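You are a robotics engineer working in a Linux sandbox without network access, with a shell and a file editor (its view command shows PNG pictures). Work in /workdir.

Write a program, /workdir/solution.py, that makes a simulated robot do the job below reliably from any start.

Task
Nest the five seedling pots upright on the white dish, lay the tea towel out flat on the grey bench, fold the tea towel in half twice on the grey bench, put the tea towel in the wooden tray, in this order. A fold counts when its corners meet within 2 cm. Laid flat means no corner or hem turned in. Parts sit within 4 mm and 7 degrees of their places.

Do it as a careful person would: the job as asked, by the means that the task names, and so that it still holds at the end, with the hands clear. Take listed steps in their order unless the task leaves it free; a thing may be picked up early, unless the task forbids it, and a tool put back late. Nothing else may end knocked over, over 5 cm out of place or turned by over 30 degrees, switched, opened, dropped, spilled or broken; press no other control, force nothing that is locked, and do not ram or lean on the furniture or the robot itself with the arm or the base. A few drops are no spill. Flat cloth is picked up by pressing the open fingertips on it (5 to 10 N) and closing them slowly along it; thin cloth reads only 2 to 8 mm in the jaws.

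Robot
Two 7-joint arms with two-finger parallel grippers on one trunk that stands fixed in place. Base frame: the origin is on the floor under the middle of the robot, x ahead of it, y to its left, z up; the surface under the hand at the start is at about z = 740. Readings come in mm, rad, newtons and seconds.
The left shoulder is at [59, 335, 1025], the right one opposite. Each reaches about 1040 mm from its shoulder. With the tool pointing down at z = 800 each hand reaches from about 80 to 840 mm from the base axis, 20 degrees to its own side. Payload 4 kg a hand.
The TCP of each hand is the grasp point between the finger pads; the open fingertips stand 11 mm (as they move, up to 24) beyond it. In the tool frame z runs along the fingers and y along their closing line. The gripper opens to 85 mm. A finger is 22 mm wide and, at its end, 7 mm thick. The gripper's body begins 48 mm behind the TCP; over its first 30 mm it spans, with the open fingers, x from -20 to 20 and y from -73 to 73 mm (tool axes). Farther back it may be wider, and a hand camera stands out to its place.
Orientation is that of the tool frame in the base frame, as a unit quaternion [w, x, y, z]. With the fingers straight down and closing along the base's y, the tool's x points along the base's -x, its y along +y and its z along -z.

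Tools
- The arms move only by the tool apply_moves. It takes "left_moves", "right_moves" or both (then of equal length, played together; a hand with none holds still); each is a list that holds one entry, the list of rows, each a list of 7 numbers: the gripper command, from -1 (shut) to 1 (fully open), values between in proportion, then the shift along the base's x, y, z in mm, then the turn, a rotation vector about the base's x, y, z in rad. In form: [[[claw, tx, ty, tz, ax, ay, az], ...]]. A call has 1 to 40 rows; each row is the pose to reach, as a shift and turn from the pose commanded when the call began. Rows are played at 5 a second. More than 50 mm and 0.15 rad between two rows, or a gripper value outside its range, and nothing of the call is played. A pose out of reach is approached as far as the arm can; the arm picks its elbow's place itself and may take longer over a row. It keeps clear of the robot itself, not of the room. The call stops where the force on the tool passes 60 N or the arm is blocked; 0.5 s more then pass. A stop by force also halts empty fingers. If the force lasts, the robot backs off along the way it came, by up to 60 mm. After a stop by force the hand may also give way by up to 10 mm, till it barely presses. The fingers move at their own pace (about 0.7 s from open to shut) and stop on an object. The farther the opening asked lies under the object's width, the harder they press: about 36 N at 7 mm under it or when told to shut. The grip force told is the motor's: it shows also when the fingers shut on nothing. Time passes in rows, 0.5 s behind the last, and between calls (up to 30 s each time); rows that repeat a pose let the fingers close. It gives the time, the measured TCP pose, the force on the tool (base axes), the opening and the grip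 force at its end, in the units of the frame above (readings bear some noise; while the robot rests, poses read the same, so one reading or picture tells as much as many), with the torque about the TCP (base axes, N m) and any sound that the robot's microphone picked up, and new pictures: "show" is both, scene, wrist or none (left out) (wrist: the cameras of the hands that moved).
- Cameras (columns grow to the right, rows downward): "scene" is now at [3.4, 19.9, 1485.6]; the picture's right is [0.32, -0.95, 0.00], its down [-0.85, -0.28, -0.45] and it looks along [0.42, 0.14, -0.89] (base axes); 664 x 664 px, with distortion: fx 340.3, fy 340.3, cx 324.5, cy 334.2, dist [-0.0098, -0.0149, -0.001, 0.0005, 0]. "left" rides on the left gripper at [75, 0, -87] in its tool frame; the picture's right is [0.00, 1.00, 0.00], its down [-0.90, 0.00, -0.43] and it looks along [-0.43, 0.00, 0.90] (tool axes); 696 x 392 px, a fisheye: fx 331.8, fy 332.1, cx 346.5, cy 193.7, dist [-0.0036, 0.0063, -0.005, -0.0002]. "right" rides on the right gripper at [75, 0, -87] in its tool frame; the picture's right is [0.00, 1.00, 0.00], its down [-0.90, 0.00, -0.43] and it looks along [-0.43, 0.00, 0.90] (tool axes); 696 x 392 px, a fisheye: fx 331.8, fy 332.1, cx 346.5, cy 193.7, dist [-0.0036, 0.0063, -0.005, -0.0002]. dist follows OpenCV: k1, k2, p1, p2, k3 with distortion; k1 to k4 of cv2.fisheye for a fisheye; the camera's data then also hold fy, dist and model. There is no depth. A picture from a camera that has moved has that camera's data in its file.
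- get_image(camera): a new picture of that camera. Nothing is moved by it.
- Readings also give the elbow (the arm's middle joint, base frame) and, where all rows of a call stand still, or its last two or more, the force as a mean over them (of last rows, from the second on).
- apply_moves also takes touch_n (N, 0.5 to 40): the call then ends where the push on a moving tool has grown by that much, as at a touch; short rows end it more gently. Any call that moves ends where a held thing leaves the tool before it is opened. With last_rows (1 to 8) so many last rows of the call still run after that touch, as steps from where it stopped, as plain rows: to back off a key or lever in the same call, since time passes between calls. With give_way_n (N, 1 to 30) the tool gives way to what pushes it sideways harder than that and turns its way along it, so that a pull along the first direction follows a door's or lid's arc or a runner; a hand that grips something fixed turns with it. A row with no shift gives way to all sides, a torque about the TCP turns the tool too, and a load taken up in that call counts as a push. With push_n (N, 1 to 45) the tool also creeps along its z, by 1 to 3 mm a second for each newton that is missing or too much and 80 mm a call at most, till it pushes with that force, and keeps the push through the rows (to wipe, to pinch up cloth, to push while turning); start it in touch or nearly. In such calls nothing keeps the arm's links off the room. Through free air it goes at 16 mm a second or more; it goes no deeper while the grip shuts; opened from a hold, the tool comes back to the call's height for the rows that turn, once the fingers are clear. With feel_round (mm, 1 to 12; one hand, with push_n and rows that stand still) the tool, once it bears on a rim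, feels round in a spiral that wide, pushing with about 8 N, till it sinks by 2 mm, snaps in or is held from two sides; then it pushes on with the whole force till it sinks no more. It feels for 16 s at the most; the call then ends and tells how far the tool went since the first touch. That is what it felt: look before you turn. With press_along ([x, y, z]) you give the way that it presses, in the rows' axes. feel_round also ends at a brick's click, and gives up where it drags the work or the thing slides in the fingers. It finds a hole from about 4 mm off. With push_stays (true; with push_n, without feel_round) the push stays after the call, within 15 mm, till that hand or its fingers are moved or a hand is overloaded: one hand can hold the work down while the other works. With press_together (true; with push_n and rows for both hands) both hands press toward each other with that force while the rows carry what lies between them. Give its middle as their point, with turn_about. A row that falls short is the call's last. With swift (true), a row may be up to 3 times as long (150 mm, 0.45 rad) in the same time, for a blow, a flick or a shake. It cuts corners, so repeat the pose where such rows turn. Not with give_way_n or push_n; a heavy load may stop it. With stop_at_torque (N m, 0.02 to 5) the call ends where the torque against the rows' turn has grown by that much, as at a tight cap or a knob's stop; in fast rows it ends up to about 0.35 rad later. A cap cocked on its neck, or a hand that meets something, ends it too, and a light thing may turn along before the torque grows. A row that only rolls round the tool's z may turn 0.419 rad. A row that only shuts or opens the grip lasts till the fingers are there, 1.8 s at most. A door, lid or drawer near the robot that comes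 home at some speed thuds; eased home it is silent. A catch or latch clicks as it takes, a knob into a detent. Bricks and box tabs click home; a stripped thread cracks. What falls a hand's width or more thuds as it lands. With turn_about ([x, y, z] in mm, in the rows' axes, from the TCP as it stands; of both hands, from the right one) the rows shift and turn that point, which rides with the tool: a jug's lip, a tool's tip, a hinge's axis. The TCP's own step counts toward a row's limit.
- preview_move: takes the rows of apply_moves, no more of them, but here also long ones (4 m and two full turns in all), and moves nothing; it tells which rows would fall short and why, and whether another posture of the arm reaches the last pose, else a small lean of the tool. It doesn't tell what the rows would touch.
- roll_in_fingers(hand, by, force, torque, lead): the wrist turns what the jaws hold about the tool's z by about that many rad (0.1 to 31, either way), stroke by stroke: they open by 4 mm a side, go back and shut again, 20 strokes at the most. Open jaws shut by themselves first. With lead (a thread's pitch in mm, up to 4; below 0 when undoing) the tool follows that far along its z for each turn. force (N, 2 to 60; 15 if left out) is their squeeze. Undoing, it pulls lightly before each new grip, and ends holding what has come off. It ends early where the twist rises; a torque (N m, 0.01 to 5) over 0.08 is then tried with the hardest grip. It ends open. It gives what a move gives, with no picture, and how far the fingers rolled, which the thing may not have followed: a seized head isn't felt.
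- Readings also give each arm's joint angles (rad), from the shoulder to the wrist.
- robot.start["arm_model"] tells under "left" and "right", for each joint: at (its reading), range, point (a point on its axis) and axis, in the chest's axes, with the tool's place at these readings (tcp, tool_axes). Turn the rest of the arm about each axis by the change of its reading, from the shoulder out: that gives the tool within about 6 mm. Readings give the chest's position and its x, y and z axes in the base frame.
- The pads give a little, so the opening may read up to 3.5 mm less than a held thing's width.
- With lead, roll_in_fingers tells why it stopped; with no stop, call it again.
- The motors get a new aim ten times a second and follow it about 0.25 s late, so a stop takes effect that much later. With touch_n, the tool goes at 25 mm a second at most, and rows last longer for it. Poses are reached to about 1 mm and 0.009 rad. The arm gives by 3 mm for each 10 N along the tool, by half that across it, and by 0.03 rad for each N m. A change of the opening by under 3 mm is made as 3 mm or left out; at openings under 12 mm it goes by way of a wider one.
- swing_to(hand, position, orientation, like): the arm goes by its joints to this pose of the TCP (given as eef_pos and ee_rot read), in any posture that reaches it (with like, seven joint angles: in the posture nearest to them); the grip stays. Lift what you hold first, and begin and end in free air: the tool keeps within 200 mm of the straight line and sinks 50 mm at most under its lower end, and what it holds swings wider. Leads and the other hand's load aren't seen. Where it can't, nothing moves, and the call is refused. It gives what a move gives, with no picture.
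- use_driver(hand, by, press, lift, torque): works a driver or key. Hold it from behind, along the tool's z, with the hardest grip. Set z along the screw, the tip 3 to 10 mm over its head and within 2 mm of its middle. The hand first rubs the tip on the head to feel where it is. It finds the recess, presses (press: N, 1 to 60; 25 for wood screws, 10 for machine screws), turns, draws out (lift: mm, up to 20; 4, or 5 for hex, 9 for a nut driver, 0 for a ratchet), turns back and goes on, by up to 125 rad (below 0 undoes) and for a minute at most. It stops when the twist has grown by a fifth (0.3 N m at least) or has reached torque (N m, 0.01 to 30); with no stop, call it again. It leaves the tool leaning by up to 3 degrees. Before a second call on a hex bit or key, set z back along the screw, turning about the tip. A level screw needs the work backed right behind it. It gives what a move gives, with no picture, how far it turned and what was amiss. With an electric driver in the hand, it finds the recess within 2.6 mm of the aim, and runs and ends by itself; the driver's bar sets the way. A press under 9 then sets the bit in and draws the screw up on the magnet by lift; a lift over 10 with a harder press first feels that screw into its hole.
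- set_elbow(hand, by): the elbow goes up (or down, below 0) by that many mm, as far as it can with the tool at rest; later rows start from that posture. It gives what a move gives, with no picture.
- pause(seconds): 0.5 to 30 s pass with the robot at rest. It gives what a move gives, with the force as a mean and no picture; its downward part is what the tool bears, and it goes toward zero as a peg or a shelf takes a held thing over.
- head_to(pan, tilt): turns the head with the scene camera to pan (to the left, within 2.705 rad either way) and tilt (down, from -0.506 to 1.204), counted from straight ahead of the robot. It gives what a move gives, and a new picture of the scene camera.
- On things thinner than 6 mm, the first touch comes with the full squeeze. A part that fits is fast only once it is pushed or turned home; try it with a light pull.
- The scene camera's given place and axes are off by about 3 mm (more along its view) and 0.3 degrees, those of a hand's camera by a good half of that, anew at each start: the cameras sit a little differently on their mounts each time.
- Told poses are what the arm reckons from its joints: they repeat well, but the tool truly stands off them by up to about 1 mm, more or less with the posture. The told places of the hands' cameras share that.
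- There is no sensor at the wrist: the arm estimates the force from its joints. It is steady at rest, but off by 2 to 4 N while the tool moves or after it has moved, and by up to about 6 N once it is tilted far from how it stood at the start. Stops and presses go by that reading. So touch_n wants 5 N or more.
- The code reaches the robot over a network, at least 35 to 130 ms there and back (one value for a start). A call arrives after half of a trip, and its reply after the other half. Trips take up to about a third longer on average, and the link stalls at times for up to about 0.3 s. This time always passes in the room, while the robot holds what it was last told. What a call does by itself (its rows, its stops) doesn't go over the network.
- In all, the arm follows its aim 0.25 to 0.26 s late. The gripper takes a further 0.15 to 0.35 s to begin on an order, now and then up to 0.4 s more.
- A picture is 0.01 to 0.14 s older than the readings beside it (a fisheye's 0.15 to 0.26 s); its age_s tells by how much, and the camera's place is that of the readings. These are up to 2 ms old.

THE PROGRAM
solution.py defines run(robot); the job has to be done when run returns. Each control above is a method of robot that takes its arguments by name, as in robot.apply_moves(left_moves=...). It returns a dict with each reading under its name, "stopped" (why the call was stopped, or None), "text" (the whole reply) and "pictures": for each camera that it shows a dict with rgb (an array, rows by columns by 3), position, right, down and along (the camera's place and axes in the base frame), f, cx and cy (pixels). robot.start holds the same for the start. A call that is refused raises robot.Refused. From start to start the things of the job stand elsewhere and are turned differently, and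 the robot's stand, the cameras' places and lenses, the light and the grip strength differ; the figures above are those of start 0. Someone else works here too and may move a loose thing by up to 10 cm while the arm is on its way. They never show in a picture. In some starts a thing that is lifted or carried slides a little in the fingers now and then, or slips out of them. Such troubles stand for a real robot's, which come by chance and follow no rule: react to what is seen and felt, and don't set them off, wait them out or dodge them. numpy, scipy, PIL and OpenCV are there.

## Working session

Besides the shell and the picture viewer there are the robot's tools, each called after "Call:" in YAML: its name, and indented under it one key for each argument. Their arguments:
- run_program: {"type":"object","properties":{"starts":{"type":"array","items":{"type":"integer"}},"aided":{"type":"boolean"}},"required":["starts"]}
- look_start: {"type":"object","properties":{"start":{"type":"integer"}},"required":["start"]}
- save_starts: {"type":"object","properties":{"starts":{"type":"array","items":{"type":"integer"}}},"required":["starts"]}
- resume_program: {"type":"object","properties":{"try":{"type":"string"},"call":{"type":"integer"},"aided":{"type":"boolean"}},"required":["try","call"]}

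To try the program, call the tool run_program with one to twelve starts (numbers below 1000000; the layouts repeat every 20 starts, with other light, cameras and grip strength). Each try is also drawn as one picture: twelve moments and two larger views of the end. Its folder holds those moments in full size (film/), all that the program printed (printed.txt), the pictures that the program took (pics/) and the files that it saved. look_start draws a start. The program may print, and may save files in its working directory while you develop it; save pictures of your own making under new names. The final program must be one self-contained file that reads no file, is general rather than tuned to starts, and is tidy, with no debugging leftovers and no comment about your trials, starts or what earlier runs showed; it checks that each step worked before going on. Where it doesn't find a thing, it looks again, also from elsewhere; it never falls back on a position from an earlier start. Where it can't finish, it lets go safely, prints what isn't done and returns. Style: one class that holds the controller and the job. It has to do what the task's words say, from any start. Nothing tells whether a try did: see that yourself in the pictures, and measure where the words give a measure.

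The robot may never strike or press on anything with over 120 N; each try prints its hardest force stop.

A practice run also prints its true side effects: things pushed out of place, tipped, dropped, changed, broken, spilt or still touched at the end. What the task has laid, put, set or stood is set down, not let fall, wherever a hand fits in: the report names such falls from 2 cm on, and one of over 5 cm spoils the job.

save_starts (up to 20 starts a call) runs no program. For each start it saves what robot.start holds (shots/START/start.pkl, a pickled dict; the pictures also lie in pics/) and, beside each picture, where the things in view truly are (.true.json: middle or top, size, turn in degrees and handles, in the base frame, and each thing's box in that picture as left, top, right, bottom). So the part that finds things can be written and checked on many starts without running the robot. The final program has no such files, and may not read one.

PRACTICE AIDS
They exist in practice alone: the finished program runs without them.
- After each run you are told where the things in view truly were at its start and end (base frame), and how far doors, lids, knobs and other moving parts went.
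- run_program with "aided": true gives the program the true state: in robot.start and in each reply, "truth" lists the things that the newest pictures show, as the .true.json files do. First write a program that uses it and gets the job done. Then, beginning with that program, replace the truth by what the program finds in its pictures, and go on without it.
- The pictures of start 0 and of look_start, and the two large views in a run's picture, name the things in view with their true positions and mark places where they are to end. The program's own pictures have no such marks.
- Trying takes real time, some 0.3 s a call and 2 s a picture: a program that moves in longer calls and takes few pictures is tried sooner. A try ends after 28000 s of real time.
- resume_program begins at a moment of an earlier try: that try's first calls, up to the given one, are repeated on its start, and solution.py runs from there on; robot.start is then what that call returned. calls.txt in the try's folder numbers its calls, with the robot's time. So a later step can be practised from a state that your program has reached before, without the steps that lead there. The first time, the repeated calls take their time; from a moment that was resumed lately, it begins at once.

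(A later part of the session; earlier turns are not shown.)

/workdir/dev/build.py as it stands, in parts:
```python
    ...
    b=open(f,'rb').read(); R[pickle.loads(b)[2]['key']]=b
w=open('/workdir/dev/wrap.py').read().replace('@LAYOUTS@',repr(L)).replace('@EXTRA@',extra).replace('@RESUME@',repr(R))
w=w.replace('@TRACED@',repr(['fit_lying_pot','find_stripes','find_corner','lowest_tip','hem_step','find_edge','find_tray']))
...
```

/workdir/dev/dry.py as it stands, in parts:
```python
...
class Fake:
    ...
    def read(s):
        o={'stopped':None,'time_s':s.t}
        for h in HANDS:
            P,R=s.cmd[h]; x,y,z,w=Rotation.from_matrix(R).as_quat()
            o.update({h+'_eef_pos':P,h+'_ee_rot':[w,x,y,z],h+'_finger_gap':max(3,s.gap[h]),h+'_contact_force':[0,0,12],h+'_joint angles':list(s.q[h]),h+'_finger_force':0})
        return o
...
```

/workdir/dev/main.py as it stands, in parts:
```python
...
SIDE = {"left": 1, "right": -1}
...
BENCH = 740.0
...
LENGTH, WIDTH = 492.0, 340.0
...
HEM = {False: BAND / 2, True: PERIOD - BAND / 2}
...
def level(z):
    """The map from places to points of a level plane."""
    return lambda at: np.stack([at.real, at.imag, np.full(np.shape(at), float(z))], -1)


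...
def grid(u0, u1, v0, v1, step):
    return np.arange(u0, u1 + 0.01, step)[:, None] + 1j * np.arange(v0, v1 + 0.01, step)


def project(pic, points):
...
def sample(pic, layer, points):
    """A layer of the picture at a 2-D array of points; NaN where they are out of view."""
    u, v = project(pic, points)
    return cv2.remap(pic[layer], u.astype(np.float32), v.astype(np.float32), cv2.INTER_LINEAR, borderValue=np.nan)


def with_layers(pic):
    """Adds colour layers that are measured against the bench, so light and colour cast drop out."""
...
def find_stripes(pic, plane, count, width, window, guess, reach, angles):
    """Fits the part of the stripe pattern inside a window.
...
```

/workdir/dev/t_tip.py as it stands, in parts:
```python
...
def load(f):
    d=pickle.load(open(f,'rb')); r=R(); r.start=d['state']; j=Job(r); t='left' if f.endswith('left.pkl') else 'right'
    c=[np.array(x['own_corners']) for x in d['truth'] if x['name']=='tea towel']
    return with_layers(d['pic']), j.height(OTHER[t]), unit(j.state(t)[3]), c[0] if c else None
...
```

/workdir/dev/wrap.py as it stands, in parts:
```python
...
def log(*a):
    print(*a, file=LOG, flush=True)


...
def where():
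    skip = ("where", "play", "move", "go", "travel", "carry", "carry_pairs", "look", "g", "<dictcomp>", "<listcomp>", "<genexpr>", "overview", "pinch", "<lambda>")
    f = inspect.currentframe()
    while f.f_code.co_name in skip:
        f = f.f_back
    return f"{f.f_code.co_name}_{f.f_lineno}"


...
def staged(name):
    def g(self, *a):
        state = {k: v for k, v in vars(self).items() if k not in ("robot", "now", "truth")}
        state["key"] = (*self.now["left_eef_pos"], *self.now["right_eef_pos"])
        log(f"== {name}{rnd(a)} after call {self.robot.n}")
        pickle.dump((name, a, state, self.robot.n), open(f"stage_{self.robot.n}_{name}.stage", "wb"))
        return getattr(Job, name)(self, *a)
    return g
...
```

```bash
cd /workdir && python - <<'E'
s=open('dev/wrap.py').read()
a=s.index('        state = {k: v for k, v in vars(self).items() if k not in ("robot", "now", "truth")}')
b=s.index('        log(f"== {name}')
s=s[:a]+s[b:]
s=s.replace('''        pickle.dump((name, a, state, self.robot.n), open(f"stage_{self.robot.n}_{name}.stage", "wb"))\n''','')
open('dev/wrap.py','w').write(s)
E
for s in 0 2 3 4 8 9 10 11 12 13 15 19; do echo "--- $s"; grep -E "^== |STOP|Trouble" runs/017_start$s/log.txt | cut -c1-150 | grep -v "touch" | awk '{printf "%s; ", substr($0,1,110)} END {print ""}' | sed 's/after call//g; s/== //g' | cut -c1-900; done
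```

```text
--- 0
grab_heap(left)  12; 32s/73 grab_heap_672 | l 448.1+140.2j z740.2 F[-1.1, -0.5, 1.6] gap 59.7 gf 1 STOP stopped in row 20 (left han; take_lowest(left)  17; 70s/327 take_lowest_713 | l 540.3+0.5j z1195.9 F[1.3, 1.1, -2.5] gap 5.5 gf 24 STOP stopped in row 7 (left han; take_lowest(right)  49; 98s/481 take_lowest_713 | r 540.8+0.4j z1548.0 F[2.1, -2.8, -2.8] gap 1.7 gf 36 STOP stopped in row 14 (right ; lay_diagonal(571.9)  63; pinch_peak()  68; spread; 128s/613 hang_789 | l 539.8+350.5j z1290.0 F[-0.2, -2.4, -1.1] gap 2.3 gf 36 | r 539.4+59.4j z1290.5 F[0.5, 0.; spread_done; smooth()  85; find_hems()  98; pinch_hem({1: {'left': Corner(at=np.complex128(693.7587708937865+378.4)  101; 
--- 2
grab_heap(left)  12; 33s/80 grab_heap_672 | l 449.5+137.9j z740.4 F[-0.2, -0.6, 3.5] gap 59.7 gf 0 STOP stopped in row 20 (left han; take_lowest(left)  17; 76s/382 take_lowest_713 | l 540.5+0.1j z1219.8 F[0.4, -1.1, -3.0] gap 5.6 gf 35 STOP stopped in row 12 (left h; take_lowest(right)  49; 108s/543 take_lowest_713 | r 540.3+0.1j z1516.9 F[1.4, 0.1, -3.5] gap 1.5 gf 35 STOP stopped in row 16 (right ; lay_diagonal(547.8)  65; pinch_peak()  70; 134s/674 uncover_760 | l 449.9+287.3j z787.4 F[-0.2, -0.6, -0.2] gap 0.0 gf 25 MISS 170 STOP stopped in row 3 ; let_go <run_path>.Trouble: stopped in row 3 (left hand): the held thing left the tool; the commanded pose i; grab_heap(left)  85; 168s/775 grab_heap_672 | l 515.7+227.4j z742.2 F[0.8, 0.3, 2.8] gap 60.9 gf 0 STOP stopped in row 20 (left han; take_lowest(left)  90; 206s/966 take_lowest_713 | l 540.8-0.5j z1340.3 F[0.8, 0.3, -2.4] gap 11.2 g
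--- 3
grab_heap(left)  12; 33s/81 grab_heap_672 | l 450.6+131.6j z740.6 F[2.3, -1.1, 2.5] gap 59.5 gf 0 STOP stopped in row 20 (left hand; take_lowest(left)  17; 73s/376 take_lowest_713 | l 540.6+0.2j z1209.8 F[-0.6, 0.5, -5.3] gap 5.3 gf 31 STOP stopped in row 10 (left h; take_lowest(right)  49; 135s/688 take_lowest_713 | r 540.9-0.1j z1496.3 F[6.3, -1.8, -8.3] gap 1.9 gf 31 STOP stopped in row 11 (right; lay_diagonal(547.2)  91; pinch_peak()  96; spread; 167s/827 hang_789 | l 539.9+356.2j z1289.5 F[0.8, -2.0, -0.1] gap 2.4 gf 30 | r 539.3+45.6j z1289.0 F[0.0, 0.5; spread_done; smooth()  113; find_hems()  128; fold_once({1: {'left': Corner(at=np.complex128(701.9154497904532+371.6)  131; 
--- 4
grab_heap(left)  12; 33s/86 grab_heap_672 | l 454.4+140.9j z740.0 F[0.1, -1.3, 4.1] gap 60.1 gf 1 STOP stopped in row 20 (left hand; take_lowest(left)  17; 102s/564 take_lowest_713 | l 540.5-0.4j z1208.7 F[1.3, -2.5, 1.5] gap 5.7 gf 23 STOP stopped in row 10 (left h; take_lowest(right)  76; 136s/739 take_lowest_713 | r 540.7+0.8j z1463.8 F[-1.8, -3.9, -2.8] gap 2.1 gf 18 STOP stopped in row 13 (righ; take_lowest(left)  96; 165s/893 take_lowest_713 | l 540.0+0.1j z1479.1 F[2.0, -2.9, -1.2] gap 2.7 gf 23 STOP stopped in row 16 (left ; take_lowest(right)  116; lay_diagonal(552.9)  133; pinch_peak()  138; spread; 228s/1161 hang_789 | l 540.0+335.6j z1289.8 F[-0.5, -5.1, 2.2] gap 2.7 gf 17 | r 539.5+41.0j z1289.3 F[0.3, 2.; spread_done; smooth()  155; find_hems()  167; pinch_hem({1: {'left': Corner(at=np.complex128(700.8923004117984+355.2)  170; 
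--- 8
grab_heap(left)  12; 33s/76 grab_heap_672 | l 445.0+237.5j z740.9 F[-2.1, 0.9, 2.3] gap 60.8 gf 0 STOP stopped in row 20 (left hand; take_lowest(left)  17; 74s/369 take_lowest_713 | l 540.7-0.1j z1216.8 F[1.9, -7.3, -1.8] gap 6.1 gf 34 STOP stopped in row 11 (left h; take_lowest(right)  49; 106s/518 take_lowest_713 | r 539.9+0.6j z1450.3 F[2.2, 3.3, -3.7] gap 1.6 gf 42 STOP stopped in row 18 (right ; take_lowest(left)  71; 136s/641 take_lowest_713 | l 540.0+0.2j z1536.7 F[0.2, -6.2, -0.9] gap 1.9 gf 43 STOP stopped in row 11 (left ; lay_diagonal(567.5)  85; pinch_peak()  90; spread; 166s/793 hang_789 | l 540.5+455.9j z1289.7 F[-0.4, -7.3, -1.1] gap 2.4 gf 43 | r 539.6+167.3j z1289.6 F[0.7, 4; spread_done; smooth()  106; find_hems()  120; pinch_hem({-1: {'left': Corner(at=np.complex128(208.87172906264266+463)  123; 
--- 9
grab_heap(left)  12; 33s/85 grab_heap_672 | l 444.6+134.6j z742.2 F[-1.4, 0.8, 1.6] gap 60.3 gf 0 STOP stopped in row 20 (left hand; take_lowest(left)  17; 72s/353 take_lowest_713 | l 540.5+0.7j z1203.0 F[0.5, 2.2, -1.4] gap 6.1 gf 23 STOP stopped in row 9 (left han; take_lowest(right)  49; 108s/529 take_lowest_713 | r 539.6+0.3j z1509.5 F[-1.7, 0.4, -3.7] gap 2.0 gf 35 STOP stopped in row 14 (right; lay_diagonal(555.6)  65; pinch_peak()  70; spread; 141s/667 hang_789 | l 540.1+325.3j z1290.2 F[-0.3, 0.5, 1.3] gap 2.3 gf 35 | r 539.9+19.7j z1289.2 F[-1.6, 2.0; spread_done; smooth()  86; find_hems()  99; fold_once({1: {'left': Corner(at=np.complex128(698.3218436931076+347.0)  102; 
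--- 10
grab_heap(left)  12; 32s/79 grab_heap_672 | l 450.5+137.6j z740.1 F[-1.6, -0.8, 2.3] gap 60.5 gf 0 STOP stopped in row 20 (left han; take_lowest(left)  17; 71s/347 take_lowest_713 | l 540.5+0.3j z1203.2 F[-0.7, -1.3, 2.7] gap 6.5 gf 26 STOP stopped in row 9 (left ha; take_lowest(right)  49; 102s/504 take_lowest_713 | r 541.0-0.5j z1548.8 F[1.5, -2.1, -2.1] gap 2.5 gf 44 STOP stopped in row 14 (right; lay_diagonal(567.9)  63; pinch_peak()  68; spread; 135s/668 hang_789 | l 540.1+328.6j z1289.9 F[-1.7, -2.0, 4.3] gap 2.5 gf 15 | r 539.0+34.4j z1289.5 F[-0.7, 2.; spread_done; smooth()  84; find_hems()  97; fold_once({1: {'left': Corner(at=np.complex128(697.6771706714101+355.4)  100; 
--- 11
grab_heap(left)  12; 32s/80 grab_heap_672 | l 452.6+143.8j z740.9 F[0.2, -0.8, 3.8] gap 60.5 gf 1 STOP stopped in row 20 (left hand; take_lowest(left)  17; 77s/414 take_lowest_713 | l 539.9-1.3j z1184.3 F[1.4, -2.6, -2.1] gap 6.6 gf 6 STOP stopped in row 13 (left ha; take_lowest(right)  51; 111s/573 take_lowest_713 | r 540.3-0.5j z1508.5 F[2.3, 2.0, -2.7] gap 2.1 gf 34 STOP stopped in row 22 (right ; take_lowest(left)  72; 140s/704 take_lowest_713 | l 540.8+0.3j z1469.6 F[3.8, 0.0, -1.8] gap 2.1 gf 34 STOP stopped in row 14 (left h; lay_diagonal(557.1)  89; pinch_peak()  94; spread; 193s/942 hang_789 | l 540.6+360.3j z1289.8 F[1.8, -2.7, 2.0] gap 2.4 gf 34 | r 539.5+75.1j z1288.7 F[-1.8, 2.7; spread_done; smooth()  120; find_hems()  135; pinch_hem({1: {'left': Corner(at=np.complex128(702.3024334326916+392.4)  138; 
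--- 12
grab_heap(left)  12; 32s/82 grab_heap_672 | l 451.5+134.6j z741.7 F[-1.3, -1.7, 0.8] gap 60.4 gf 0 STOP stopped in row 20 (left han; take_lowest(left)  17; 71s/380 take_lowest_713 | l 540.3+0.7j z1196.1 F[-0.6, 3.9, -1.9] gap 6.0 gf 18 STOP stopped in row 7 (left ha; take_lowest(right)  49; 102s/540 take_lowest_713 | r 540.8+0.2j z1491.2 F[1.5, -1.1, -7.9] gap 2.4 gf 29 STOP stopped in row 10 (right; lay_diagonal(553.6)  65; pinch_peak()  70; spread; 135s/693 hang_789 | l 540.8+372.0j z1289.4 F[-1.6, 0.4, 1.6] gap 2.9 gf 4 | r 539.7+74.2j z1289.2 F[2.4, 0.0, ; spread_done; smooth()  86; find_hems()  99; fold_once({1: {'left': Corner(at=np.complex128(697.400440854283+397.27)  102; 
--- 13
grab_heap(left)  12; 32s/77 grab_heap_672 | l 449.1+137.2j z740.1 F[-1.3, 0.7, 2.4] gap 60.5 gf 0 STOP stopped in row 20 (left hand; take_lowest(left)  17; 72s/344 take_lowest_713 | l 540.1-0.6j z1232.4 F[-2.2, 0.1, -7.4] gap 6.1 gf 15 STOP stopped in row 15 (left h; take_lowest(right)  49; 102s/490 take_lowest_713 | r 540.9-0.8j z1449.9 F[-2.6, 0.9, -2.1] gap 1.7 gf 30 STOP stopped in row 10 (right; take_lowest(left)  69; 138s/659 take_lowest_713 | l 540.1-0.1j z1479.2 F[-2.8, 0.6, -6.7] gap 2.3 gf 31 STOP stopped in row 16 (left ; take_lowest(right)  90; 168s/801 take_lowest_713 | r 540.0+0.2j z1497.9 F[-2.7, 0.4, -2.0] gap 2.1 gf 4 STOP stopped in row 12 (right ; lay_diagonal(540.3)  106; pinch_peak()  111; spread; 198s/935 hang_789 | l 539.6+384.5j z1289.5 F[-1.8, -0.4, -2.5] gap 2.7 gf 31 | r 540.9+50.4j z1290.3 F[-3.3, -; spread_done; smooth()  127; let_go <run_path>.Trouble: a cor
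--- 15
grab_heap(left)  12; 33s/74 grab_heap_672 | l 453.7+140.8j z740.2 F[0.2, -0.5, 4.4] gap 59.5 gf 1 STOP stopped in row 20 (left hand; take_lowest(left)  17; 75s/353 take_lowest_713 | l 540.6-0.7j z1222.9 F[1.5, -3.3, -5.2] gap 5.3 gf 27 STOP stopped in row 13 (left h; take_lowest(right)  49; 103s/498 take_lowest_713 | r 540.7-0.3j z1533.4 F[1.3, 1.7, -9.9] gap 1.9 gf 7 STOP stopped in row 19 (right h; lay_diagonal(561.4)  64; pinch_peak()  69; spread; 136s/651 hang_789 | l 540.0+360.6j z1289.9 F[2.3, -1.7, 0.2] gap 2.9 gf 11 | r 539.9+68.3j z1289.3 F[2.2, 3.6,; spread_done; smooth()  85; 172s/811 press_628 | l 510.7+279.0j z814.8 F[0.5, 1.1, 0.4] gap 7.7 gf 0 MISS 73 | r 499.1+158.7j z813.3 F[0.9; let_go <run_path>.Trouble: stopped in row 11 (left hand): the arm was blocked (hand on the other arm); the ; grab_heap(left)  102; 199s/894 grab_heap_672 | l 326.8+225.2j z737.1 F[1.4, 2.1, 2.8]
--- 19
grab_heap(left)  12; 33s/85 grab_heap_672 | l 445.8+140.8j z741.3 F[0.7, -0.4, 3.2] gap 59.6 gf 0 STOP stopped in row 20 (left hand; take_lowest(left)  17; 77s/397 take_lowest_713 | l 539.9-0.7j z1222.4 F[1.0, -0.3, -2.7] gap 6.4 gf 16 STOP stopped in row 13 (left h; take_lowest(right)  49; 105s/534 take_lowest_713 | r 539.7-0.2j z1523.7 F[-4.7, -0.7, -3.3] gap 1.5 gf 38 STOP stopped in row 17 (righ; lay_diagonal(563.2)  64; pinch_peak()  69; spread; 154s/772 hang_789 | l 540.1+340.7j z1289.5 F[-1.4, 0.0, 0.2] gap 2.4 gf 38 | r 539.1+41.9j z1289.9 F[-3.4, 3.8; spread_done; smooth()  93; find_hems()  106; pinch_hem({1: {'left': Corner(at=np.complex128(708.3224109014626+363.3)  109; 
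```

```bash
cd /workdir && cat dev/both.py; python dev/both.py /tmp/a.png 8 160 730 2.4 'spread_done|find_hems' runs/017_start{0,3,4,8,9,10,11,12,13,15,19} 
```

```text
"""both.py out cols x0 x1 px stage-regex runs... : merged top view of the left+right pictures that follow each stage mark"""
import sys,pickle,os,re; sys.path.insert(0,'dev')
import numpy as np, cv2
from main import *
out,cols=sys.argv[1],int(sys.argv[2]); x0,x1,px=map(float,sys.argv[3:6]); rx=sys.argv[6]
ims=[]
for run in sys.argv[7:]:
    L=open(run+'/log.txt').read().splitlines()
    for i,l in enumerate(L):
        if re.match('== '+rx,l):
            names=[]
            for m in L[i+1:]:
                if m.startswith('=='): break
                k=re.match(r'\s+(s\d+_\w+_(left|right))',m)
                if k: names.append(k[1])
            if len(names)<2: continue
            ds=[pickle.load(open(f'{run}/{n}.pkl','rb')) for n in names[:2]]
            yc=np.mean([d['pic']['position'][1] for d in ds])
            y0,y1=yc-220,yc+220
            cells=grid(x0,x1,y0,y1,px)[::-1,::-1]
            v=[]
            for d in ds:
                pic=dict(d['pic']); pic['c']=pic['rgb'].astype(np.float32)
                v.append(np.nan_to_num(sample(pic,'c',level(742)(cells))))
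            im=np.clip(np.where((cells.imag>yc)[...,None],v[0],v[1])*1.15,0,255).astype(np.uint8)[:,:,::-1].copy()
            for t in ds[0]['truth']:
                if t['name']=='tea towel':
                    for k,c in enumerate(t['own_corners']):
                        p=(int((y1-c[1])/px),int((x1-c[0])/px)); cv2.circle(im,p,2,(0,0,255),-1)
            cv2.putText(im,run.split('start')[1]+' '+names[0][:4],(4,14),0,0.5,(0,120,0),2); ims.append(im)
while len(ims)%cols: ims.append(ims[0]*0)
cv2.imwrite(out,np.vstack([np.hstack(ims[i:i+cols]) for i in range(0,len(ims),cols)]))
print(len(ims))
16
```

```bash
cd /workdir && python dev/both.py /tmp/a.png 8 160 730 2.0 '(spread_done|find_hems)' runs/017_start{0,3,4,8,9,10,11,12,13,15,19} 
```

```text
24
```

View /tmp/a.png

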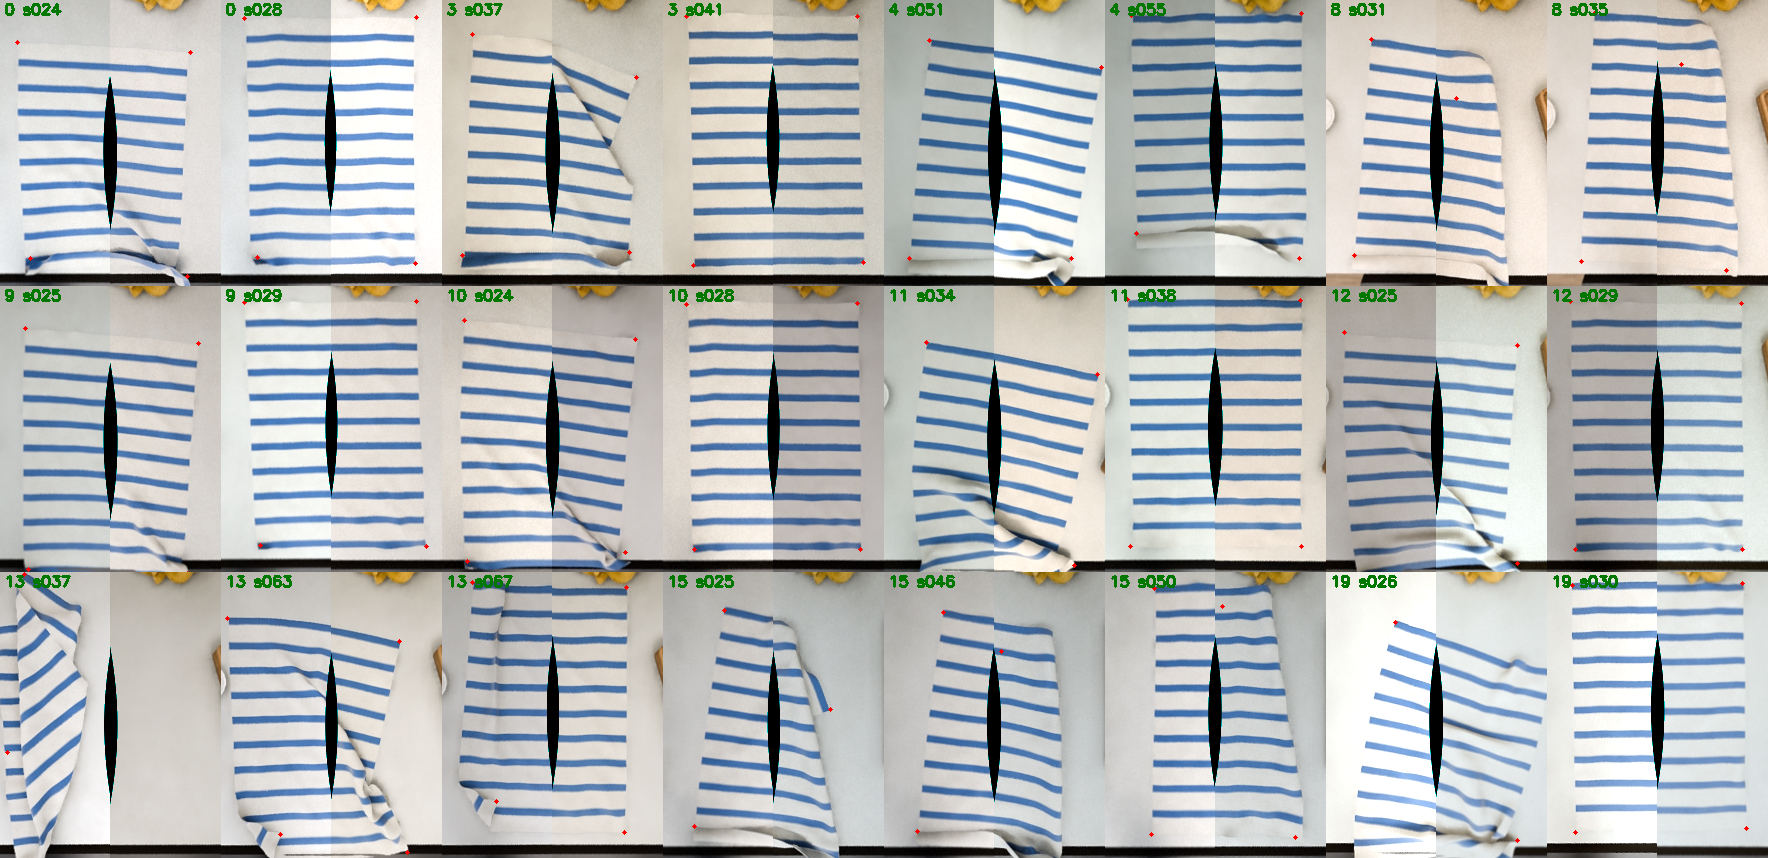

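```bash
cd /workdir && cat > dev/crop.py <<'E'
"""crop.py out cols half_mm scale file:corner ... : raw crops round a true corner"""
import sys,pickle,glob; sys.path.insert(0,'dev')
import numpy as np, cv2
from main import *
out,cols,half,size=sys.argv[1],int(sys.argv[2]),float(sys.argv[3]),int(sys.argv[4])
ims=[]
for a in sys.argv[5:]:
    f,k=a.split(':'); f=glob.glob(f+'*')[0]
    d=pickle.load(open(f,'rb')); pic=d['pic']
    t=[t for t in d['truth'] if t['name']=='tea towel'][0]
    c=np.array(t['own_corners'][int(k)],float)
    u,v=project(pic,c); r=half*pic['f']/np.linalg.norm(c-pic['position'])
    M=np.array([[size/2/r,0,size/2-u*size/2/r],[0,size/2/r,size/2-v*size/2/r]])
    im=cv2.warpAffine(pic['rgb'][:,:,::-1].copy(),M,(size,size),flags=cv2.INTER_CUBIC)
    cv2.circle(im,(size//2,size//2),2,(0,0,255),-1)
    cv2.putText(im,f.split('start')[1][:8]+f' z{c[2]:.0f}',(4,14),0,0.5,(0,120,0),2); ims.append(im)
while len(ims)%cols: ims.append(ims[0]*0)
cv2.imwrite(out,np.vstack([np.hstack(ims[i:i+cols]) for i in range(0,len(ims),cols)]))
E
python dev/crop.py /tmp/a.png 4 70 380 runs/017_start0/s024:3 runs/017_start0/s028:3 runs/017_start9/s029:3 runs/017_start10/s028:3 runs/017_start12/s029:3 runs/017_start3/s041:3 runs/017_start11/s038:2 runs/017_start19/s030:2
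for s in 11 19 0; do grep -A22 "== find_hems" runs/017_start$s/log.txt | grep -E "find_corner|hem_step|s0" | cut -c1-170; done; grep -A30 "== pinch_peak" runs/017_start0/log.txt | cut -c1-200
```

```text
    s038_view_sides_815_left [[702, 48, 743], [210, 45, 741], [210, 387, 742], [704, 393, 741]] open 0.98
    s039_view_sides_815_right [[702, 48, 743], [210, 45, 741], [210, 387, 742], [704, 393, 741]] open 0.98
      hem_step -> 0.00
      find_corner -> (702.3+392.4j, <-179.6, False, True)
      hem_step -> 0.14
      hem_step -> -0.15
      find_corner -> (739.2+45.0j, <-180.0, True, False)
      hem_step -> 0.09
      hem_step -> 0.08
      find_corner -> (207.9+381.5j, <1.1, True, True)
      hem_step -> 0.03
      hem_step -> 0.04
      find_corner -> (207.4+47.3j, <-0.4, True, True)
    s030_view_sides_815_left [[708, 20, 741], [217, 12, 741], [210, 355, 742], [704, 361, 741]] open 0.99
    s031_view_sides_815_right [[708, 20, 741], [217, 12, 741], [210, 355, 742], [704, 361, 741]] open 0.99
      hem_step -> 0.01
      find_corner -> (708.3+363.4j, <-178.1, False, True)
      hem_step -> -0.10
      find_corner -> (707.0+19.8j, <179.5, False, True)
      hem_step -> 0.04
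      hem_step -> 0.04
      find_corner -> (215.2+353.9j, <1.4, True, True)
      hem_step -> 0.02
      find_corner -> (251.2+14.5j, <1.2, False, True)
    s028_view_sides_815_left [[203, 35, 741], [695, 34, 742], [693, 378, 741], [216, 352, 763]] open 0.98
    s029_view_sides_815_right [[203, 35, 741], [695, 34, 742], [693, 378, 741], [216, 352, 763]] open 0.98
      hem_step -> 0.07
      hem_step -> 0.07
      find_corner -> (693.8+378.5j, <-175.8, True, True)
      hem_step -> 0.10
      hem_step -> 0.09
      find_corner -> (696.2+36.0j, <177.2, True, True)
      hem_step -> 0.00
      find_corner -> (200.6+361.9j, <2.7, False, True)
      hem_step -> 0.00
      find_corner -> (202.0+39.5j, <-1.9, False, True)
== pinch_peak() after call 68
115s/558 view_peaks_751 | l 475.6+106.8j z950.1 F[-0.2, 0.9, -1.8] gap 83.5 gf 0 
    s023_view_peaks_752_left [[260, -50, 823], [456, 346, 742], [259, 538, 741], [468, 138, 741]] open 0.48
      find_stripes -> (463.0+142.5j, <124.1, 1.00)
      hem_step -> 0.00
      find_corner -> (466.6+137.1j, <124.1, False, True)
117s/566 press_628 | l 433.6+140.0j z746.8 F[0.6, 1.3, 0.3] gap 45.2 gf 0 
118s/570 bear_down_634 | l 434.0+139.7j z738.7 F[-0.7, 1.7, 5.4] gap 45.5 gf 2 
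119s/574 bear_down_634 | l 433.9+139.5j z738.6 F[-1.8, 1.6, 10.2] gap 46.1 gf 2 
121s/584 shut_641 | l 435.2+139.3j z741.4 F[0.4, 0.9, 8.3] gap 2.3 gf 36 
== spread
122s/591 hang_786 | l 433.7+139.8j z827.4 F[0.1, 0.8, -2.0] gap 2.3 gf 36 | r 260.2-36.0j z890.3 F[0.9, 0.3, 1.7] gap 1.7 gf 36 
126s/607 hang_787 | l 539.8+329.2j z1288.9 F[-0.3, 1.3, -1.4] gap 2.3 gf 36 | r 540.0+80.1j z1289.1 F[0.8, -1.2, -0.4] gap 1.7 gf 36 
128s/613 hang_789 | l 539.8+350.5j z1290.0 F[-0.2, -2.4, -1.1] gap 2.3 gf 36 | r 539.4+59.4j z1290.5 F[0.5, 0.3, 0.9] gap 1.7 gf 36 STOP stopped in row 7 (left hand): the force on the tool changed by 
131s/623 spread_795 | l 729.9+346.3j z1289.0 F[-2.0, -0.3, -1.2] gap 2.3 gf 36 | r 730.5+63.4j z1289.3 F[0.4, -1.6, 0.3] gap 1.7 gf 36 
138s/660 spread_797 | l 235.2+344.9j z795.9 F[1.9, 1.3, -1.5] gap 2.3 gf 36 | r 235.5+64.6j z794.9 F[1.4, -0.4, 0.8] gap 1.7 gf 36 
139s/666 spread_797 | l 206.1+345.7j z765.4 F[2.2, 0.6, 0.0] gap 2.3 gf 36 | r 206.2+64.3j z765.3 F[0.9, -1.0, 1.1] gap 1.7 gf 36 
141s/673 spread_798 | l 206.2+345.7j z765.4 F[1.6, 0.4, 0.2] gap 60.9 gf 0 | r 206.1+64.5j z765.1 F[1.1, -1.2, 0.5] gap 60.0 gf 0 
142s/675 spread_799 | l 196.5+345.4j z849.9 F[1.2, 0.4, -1.3] gap 60.9 gf 0 | r 195.9+64.6j z850.5 F[-0.2, -0.5, -1.1] gap 60.0 gf 0 
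== spread_done
144s/680 view_sides_814 | l 427.5+339.5j z959.8 F[-0.6, 0.7, -0.5] gap 85.3 gf 0 | r 427.8+68.8j z959.1 F[1.0, 0.0, 0.0] gap 85.3 gf 0 
    s024_view_sides_815_left [[178, 49, 770], [626, 44, 742], [646, 390, 741], [213, 364, 751]] open 0.88
    s025_view_sides_815_right [[178, 49, 770], [626, 44, 742], [646, 390, 741], [213, 364, 751]] open 0.88
== smooth() after call 85
148s/688 press_628 | l 324.7+310.6j z748.8 F[1.3, -0.4, 0.2] gap 0.0 gf 27 | r 325.6+100.3j z749.5 F[1.0, -2.1, -1.0] gap 0.0 gf 29 
149s/692 bear_down_634 | l 325.7+310.6j z743.1 F[1.1, -0.8, 0.5] gap 0.0 gf 27 | r 325.9+100.9j z741.4 F[1.1, -0.8, 1.0] gap 0.0 gf 29 
150s/697 bear_down_634 | l 325.4+310.3j z740.9 F[1.0, -1.2, 5.5] gap 0.0 gf 27 | r 325.9+100.9j z741.1 F[1.8, -0.9, 6.1] gap 0.0 gf 29 
153s/712 slide_808 | l 207.2+310.4j z743.4 F[3.4, 1.5, 3.2] gap 0.0 gf 26 | r 207.2+99.8j z741.0 F[1.1, -0.1, 6.6] gap 0.0 gf 29 
154s/718 slide_809 | l 205.6+311.1j z799.2 F[-0.1, 0.7, -0.4] gap 0.0 gf 26 | r 205.7+98.2j z797.8 F[-0.2, -0.5, 0.6] gap 0.0 gf 29 
158s/736 view_sides_814 | l 492.2+339.4j z899.7 F[-0.9, 1.2, -1.6] gap 85.3 gf 0 | r 491.1+69.3j z899.4 F[-0.2, 0.8, 1.2] gap 85.3 gf 0 
    s026_view_sides_815_left [[80, 99, 741], [506, 37, 742], [533, 383, 741], [174, 360, 730]] open 0.74
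```

View /tmp/a.png

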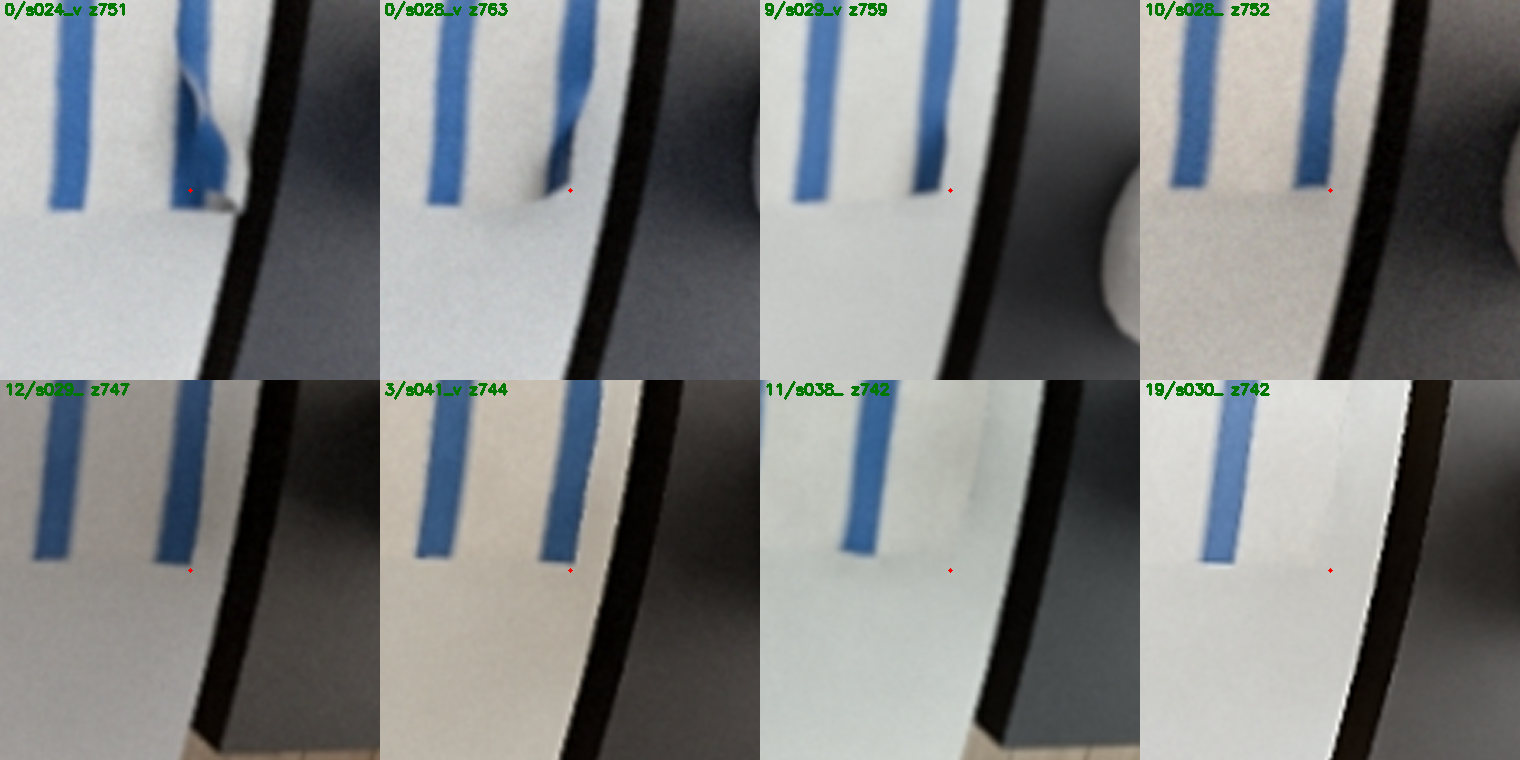

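```bash
cd /workdir && cat dev/t_hem.py; python - <<'E'
import re,glob,ast
for run in sorted(glob.glob('runs/016_*'))+sorted(glob.glob('runs/014_*')):
    t=0; prev=None; out=[]
    for l in open(run+'/log.txt'):
        m=re.match(r'(\d+)s/',l)
        if m: t=int(m[1])
        m=re.match(r'\s+(s\d+)_(\w+) (\[\[.*\]\]) open',l)
        if m:
            c=ast.literal_eval(m[3])
            if prev and t-prev[0]>3:
                for k in range(4):
                    a,b=prev[1][k],c[k]
                    if abs(a[0]-b[0])<6 and abs(a[1]-b[1])<6 and 746<a[2]<775: out.append(f"{m[1]} c{k} {a[2]}->{b[2]} in {t-prev[0]}s")
            if not prev or t!=prev[0]: prev=(t,c)
    print(run,out[:8])
E
```

```text
import sys,glob,pickle; sys.path.insert(0,'dev')
import numpy as np, cv2
from main import *
fs=sorted(glob.glob('runs/013_start*/s*_let_919_left.pkl')+glob.glob('runs/013_start*/s*_let_920_right.pkl')+glob.glob('runs/012_start*/s*fold_once*t.pkl')+glob.glob('runs/012_start*/s*slide_flat*t.pkl'))
ims=[]
for f in fs:
    d=pickle.load(open(f,'rb')); T=[t for t in d['truth'] if t['name']=='tea towel']
    if not T: continue
    pic=with_layers(d['pic']); c=np.array(T[0]['own_corners']); c=c[:,0]+1j*c[:,1]
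    hand='left' if 'left' in f else 'right'
    for a,b,w in ((0,3,0),(1,2,1)):
        p,q=sorted((c[a],c[b]),key=lambda p:-SIDE[hand]*p.imag)
        along=unit(q-p); out=unit((p+q)/2-c.mean()); out=1j*along*np.sign((out/(1j*along)).real)
        g=grid(-90,40,10,90,1.0); pts=level(742)(p+out*g.real+along*g.imag)
        im=np.full((150,262,3),255,np.uint8)
        for L,col,sc in (('light',(0,0,0),300),('yellow',(0,160,200),900),('red',(0,0,255),900)):
            v=np.nanmean(sample(pic,L,pts),1); v=np.nan_to_num(v-np.nanmean(v[-15:]))
            cv2.polylines(im,[np.c_[np.arange(len(v))*2,np.clip(75-v*sc,0,149)].astype(np.int32)],False,col)
        cv2.line(im,(180,0),(180,150),(0,200,0)); cv2.putText(im,f.split('/')[1][2:]+f.split('/')[2][:4]+hand[0]+(' W' if w else ' B'),(2,12),0,0.45,(255,0,0))
        ims.append(im)
ims=ims[:60]
while len(ims)%6: ims.append(ims[0]*0)
cv2.imwrite('viz/a.png',np.vstack([np.hstack(ims[i:i+6]) for i in range(0,len(ims),6)]))
runs/016_start0 ['s072 c1 748->748 in 8s', 's073 c1 748->748 in 7s', 's074 c1 748->748 in 12s', 's075 c1 748->748 in 13s', 's080 c0 757->757 in 4s', 's080 c1 751->751 in 4s', 's081 c0 757->757 in 10s', 's081 c1 751->751 in 10s']
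runs/016_start10 ['s098 c1 747->747 in 4s', 's099 c0 747->747 in 9s', 's099 c1 747->747 in 9s', 's099 c2 747->747 in 9s', 's099 c3 750->750 in 9s']
runs/016_start11 ['s096 c2 750->750 in 8s', 's097 c2 750->750 in 11s', 's098 c2 750->750 in 12s', 's099 c2 750->750 in 4s', 's104 c2 752->752 in 10s', 's105 c2 752->751 in 13s', 's106 c2 751->750 in 5s', 's111 c2 751->751 in 10s']
runs/016_start12 []
runs/016_start13 ['s096 c0 772->772 in 12s', 's096 c3 754->754 in 12s']
runs/016_start14 ['s075 c3 752->750 in 4s', 's076 c1 748->748 in 9s', 's076 c2 748->748 in 9s', 's076 c3 750->750 in 9s']
runs/016_start15 ['s053 c3 753->753 in 12s', 's090 c0 751->751 in 11s']
runs/016_start2 ['s061 c1 760->760 in 10s', 's062 c1 760->760 in 12s', 's074 c0 765->758 in 5s', 's074 c2 747->747 in 5s', 's074 c3 748->748 in 5s', 's075 c0 758->758 in 8s', 's075 c1 750->750 in 8s', 's075 c2 747->747 in 8s']
runs/016_start3 []
runs/016_start4 ['s089 c1 763->763 in 11s']
runs/016_start8 ['s067 c0 748->748 in 11s', 's090 c3 772->772 in 12s']
runs/016_start9 ['s059 c2 748->748 in 11s', 's082 c0 766->766 in 11s', 's082 c2 765->765 in 11s']
runs/014_start0 []
runs/014_start10 []
runs/014_start11 ['s038 c2 747->747 in 10s']
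runs/014_start12 []
runs/014_start13 ['s048 c1 758->761 in 9s']
runs/014_start14 []
runs/014_start15 []
runs/014_start17 []
runs/014_start19 []
runs/014_start4 []
runs/014_start8 ['s061 c1 753->753 in 6s']
runs/014_start9 []
```

```bash
cd /workdir && cat > dev/t_set.py <<'E'
import sys,glob,pickle; sys.path.insert(0,'dev')
import numpy as np, cv2
from main import *
from multiprocessing import Pool
def one(f):
    d=pickle.load(open(f,'rb')); T=[t for t in d['truth'] if t['name']=='tea towel']
    if not T or T[0].get('lies_open',0)<0.7: return []
    pic=with_layers(d['pic']); C=np.array(T[0]['own_corners']); c=C[:,0]+1j*C[:,1]
    hand='left' if f.endswith('left.pkl') else 'right'; out=[]
    for way in (1,-1):
        k=np.argmax(way*c.real+SIDE[hand]*c.imag)
        if c[k].real<190 or abs(c[k].real-pic['position'][0])>300: continue
        side=way*SIDE[hand]
        end,axis,q=find_stripes(pic,level(BENCH+2),2,side*WIDTH,(-51,60,*sorted((-30*side,70*side))),c[k]-way*15-35j*SIDE[hand],75,np.angle(-way)+np.arange(-5,6)*0.05)
        white=k in (1,2)
        err=np.hypot(abs(end-axis*HEM[white]-c[k]),C[k,2]-741)
        if q>0.6: out.append((f,way,side,end,axis,q,white,err,C[k,2]))
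    return out
if __name__=='__main__':
    fs=sorted(glob.glob('runs/01[4-9]_start*/s*view_sides*t.pkl'))
    with Pool(8) as p: R=sum(p.map(one,fs),[])
    pickle.dump(R,open('/tmp/set.pkl','wb')); print(len(fs),len(R),sum(r[6] for r in R),np.percentile([r[7] for r in R],[25,50,75,90]))
E
nproc; time python dev/t_set.py
```

```text
2
288 361 192 [ 2.62570775  4.41242436  9.73475017 30.41811538]
real	0m4.427s
user	0m7.587s
sys	0m0.785s
```

```bash
cd /workdir && cat > dev/t_cls.py <<'E'
import sys,glob,pickle; sys.path.insert(0,'dev')
import numpy as np, cv2
from main import *
R=pickle.load(open('/tmp/set.pkl','rb'))
P=[];ims=[]
cache={}
for f,way,side,end,axis,q,white,err,z in R:
    pic=with_layers(pickle.load(open(f,'rb'))['pic'])
    g=grid(-70,95,-35,110,1.0)
    pts=level(BENCH+2)(end+axis*(g.real+1j*side*g.imag))
    P.append(np.stack([sample(pic,l,pts) for l in ('light','red','yellow','blue')],-1))
pickle.dump(P,open('/tmp/patch.pkl','wb'))
sel=[i for i,r in enumerate(R) if r[7]<8][::5][:48]
for i in sel:
    p=P[i]; ref=np.nanmedian(p[80:105,50:120],axis=(0,1))
    im=np.hstack([np.clip(128+np.nan_to_num(p[...,k]-ref[k])*s,0,255).astype(np.uint8) for k,s in ((0,600),(2,1800))])
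    im=cv2.cvtColor(im,cv2.COLOR_GRAY2BGR)
    cv2.putText(im,R[i][0].split('/')[1][1:].replace('_start','/')+(' W' if R[i][6] else ' B')+str(R[i][1]),(2,160),0,0.45,(0,0,255)); ims.append(im)
while len(ims)%6: ims.append(ims[0]*0)
cv2.imwrite('/tmp/a.png',np.vstack([np.hstack(ims[i:i+6]) for i in range(0,len(ims),6)]))
E
python dev/t_cls.py
```

```text
(no output)
```

View /tmp/a.png

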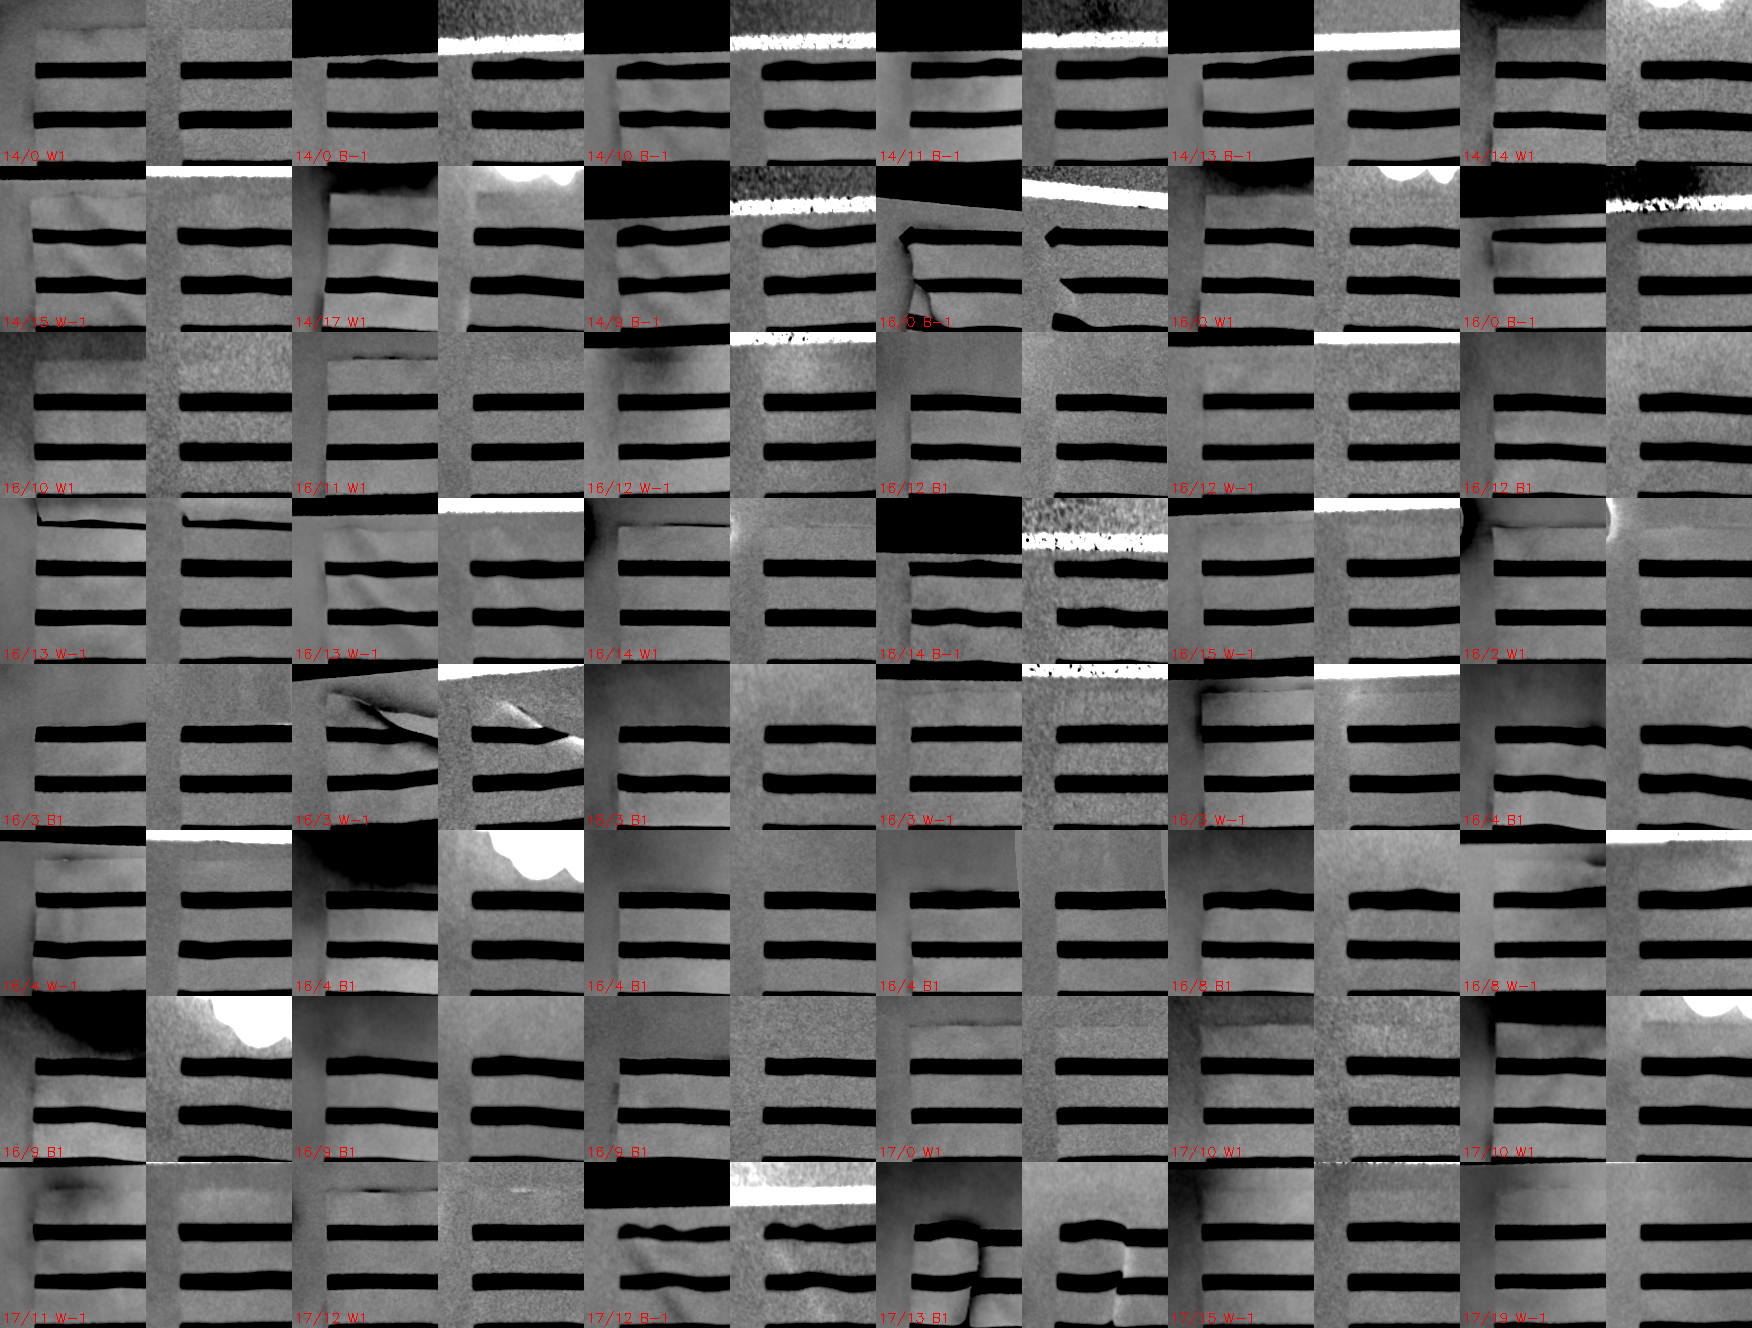

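```bash
cd /workdir && cat > dev/t_cls2.py <<'E'
import pickle,numpy as np
from scipy import ndimage
R=pickle.load(open('/tmp/set.pkl','rb')); P=pickle.load(open('/tmp/patch.pkl','rb'))
def sharp(prof,w=4):
    # step across each sample, less the slopes on both sides
    s=ndimage.uniform_filter1d(prof,w); d=s[w+2:]-s[:-w-2]
    n=w+2
    return d[n:-n]-0.5*(d[:-2*n]+d[2*n:])
def sharp2(prof,w=4):
    s=ndimage.uniform_filter1d(prof,w); d=s[w+2:]-s[:-w-2]
    n=w+2
    return d[n:-n]-np.maximum(np.minimum(d[:-2*n],d[2*n:]),0)
def feats(p,wr=2,wy=2,sh=sharp):
    c=p[...,0]+wr*p[...,1]+wy*p[...,2]
    def side(x0,x1):
        pr=np.nanmean(c[70+x0:70+x1,35-16:35+17],0); return np.nanmax(sh(pr)[3:-3])
    L=np.nanmean(p[70-60:70-24,35+8:35+66,0],1)
    pr=np.nanmean(c[70-60:70-24,35+8:35+66],1)
    off=ndimage.binary_dilation(~(L>L[-1]-0.45),iterations=3)
    h=sh(np.where(off,pr[np.argmin(off)],pr))
    return side(-36,-12),side(12,36),np.nanmax(h[4:15]), np.nanmean(c[70+12:70+30,45:100])-np.nanmean(c[70-30:70-12,45:100])
good=np.array([r[7]<12 for r in R]); W=np.array([r[6] for r in R])
import warnings; warnings.simplefilter('ignore')
for sh in (sharp,sharp2):
  for wr,wy in ((0,0),(1,1),(2,1),(2,2),(3,0),(4,2)):
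    F=np.nan_to_num(np.array([feats(p,wr,wy,sh) for p in P]))
    for name,v in (('side',F[:,0]),('hem',F[:,2]),('ratio',F[:,0]/np.maximum(F[:,1],0.01)),('sum',F[:,0]+F[:,2]),('min',np.minimum(F[:,0],F[:,2])),('clipsum',np.clip(F[:,0],0,.05)+np.clip(F[:,2],0,.05))):
        w,b=v[good&W],v[good&~W]
        ths=np.sort(v); e=[(w<t).sum()+(b>=t).sum() for t in ths]
        print(sh.__name__,wr,wy,name,'err',min(e),'th %.3f'%ths[np.argmin(e)],np.percentile(w,[0,3,10,50]).round(3),np.percentile(b,[50,90,97,100]).round(3))
E
python dev/t_cls2.py | awk '$6<=9'
```

```text
(no output)
```

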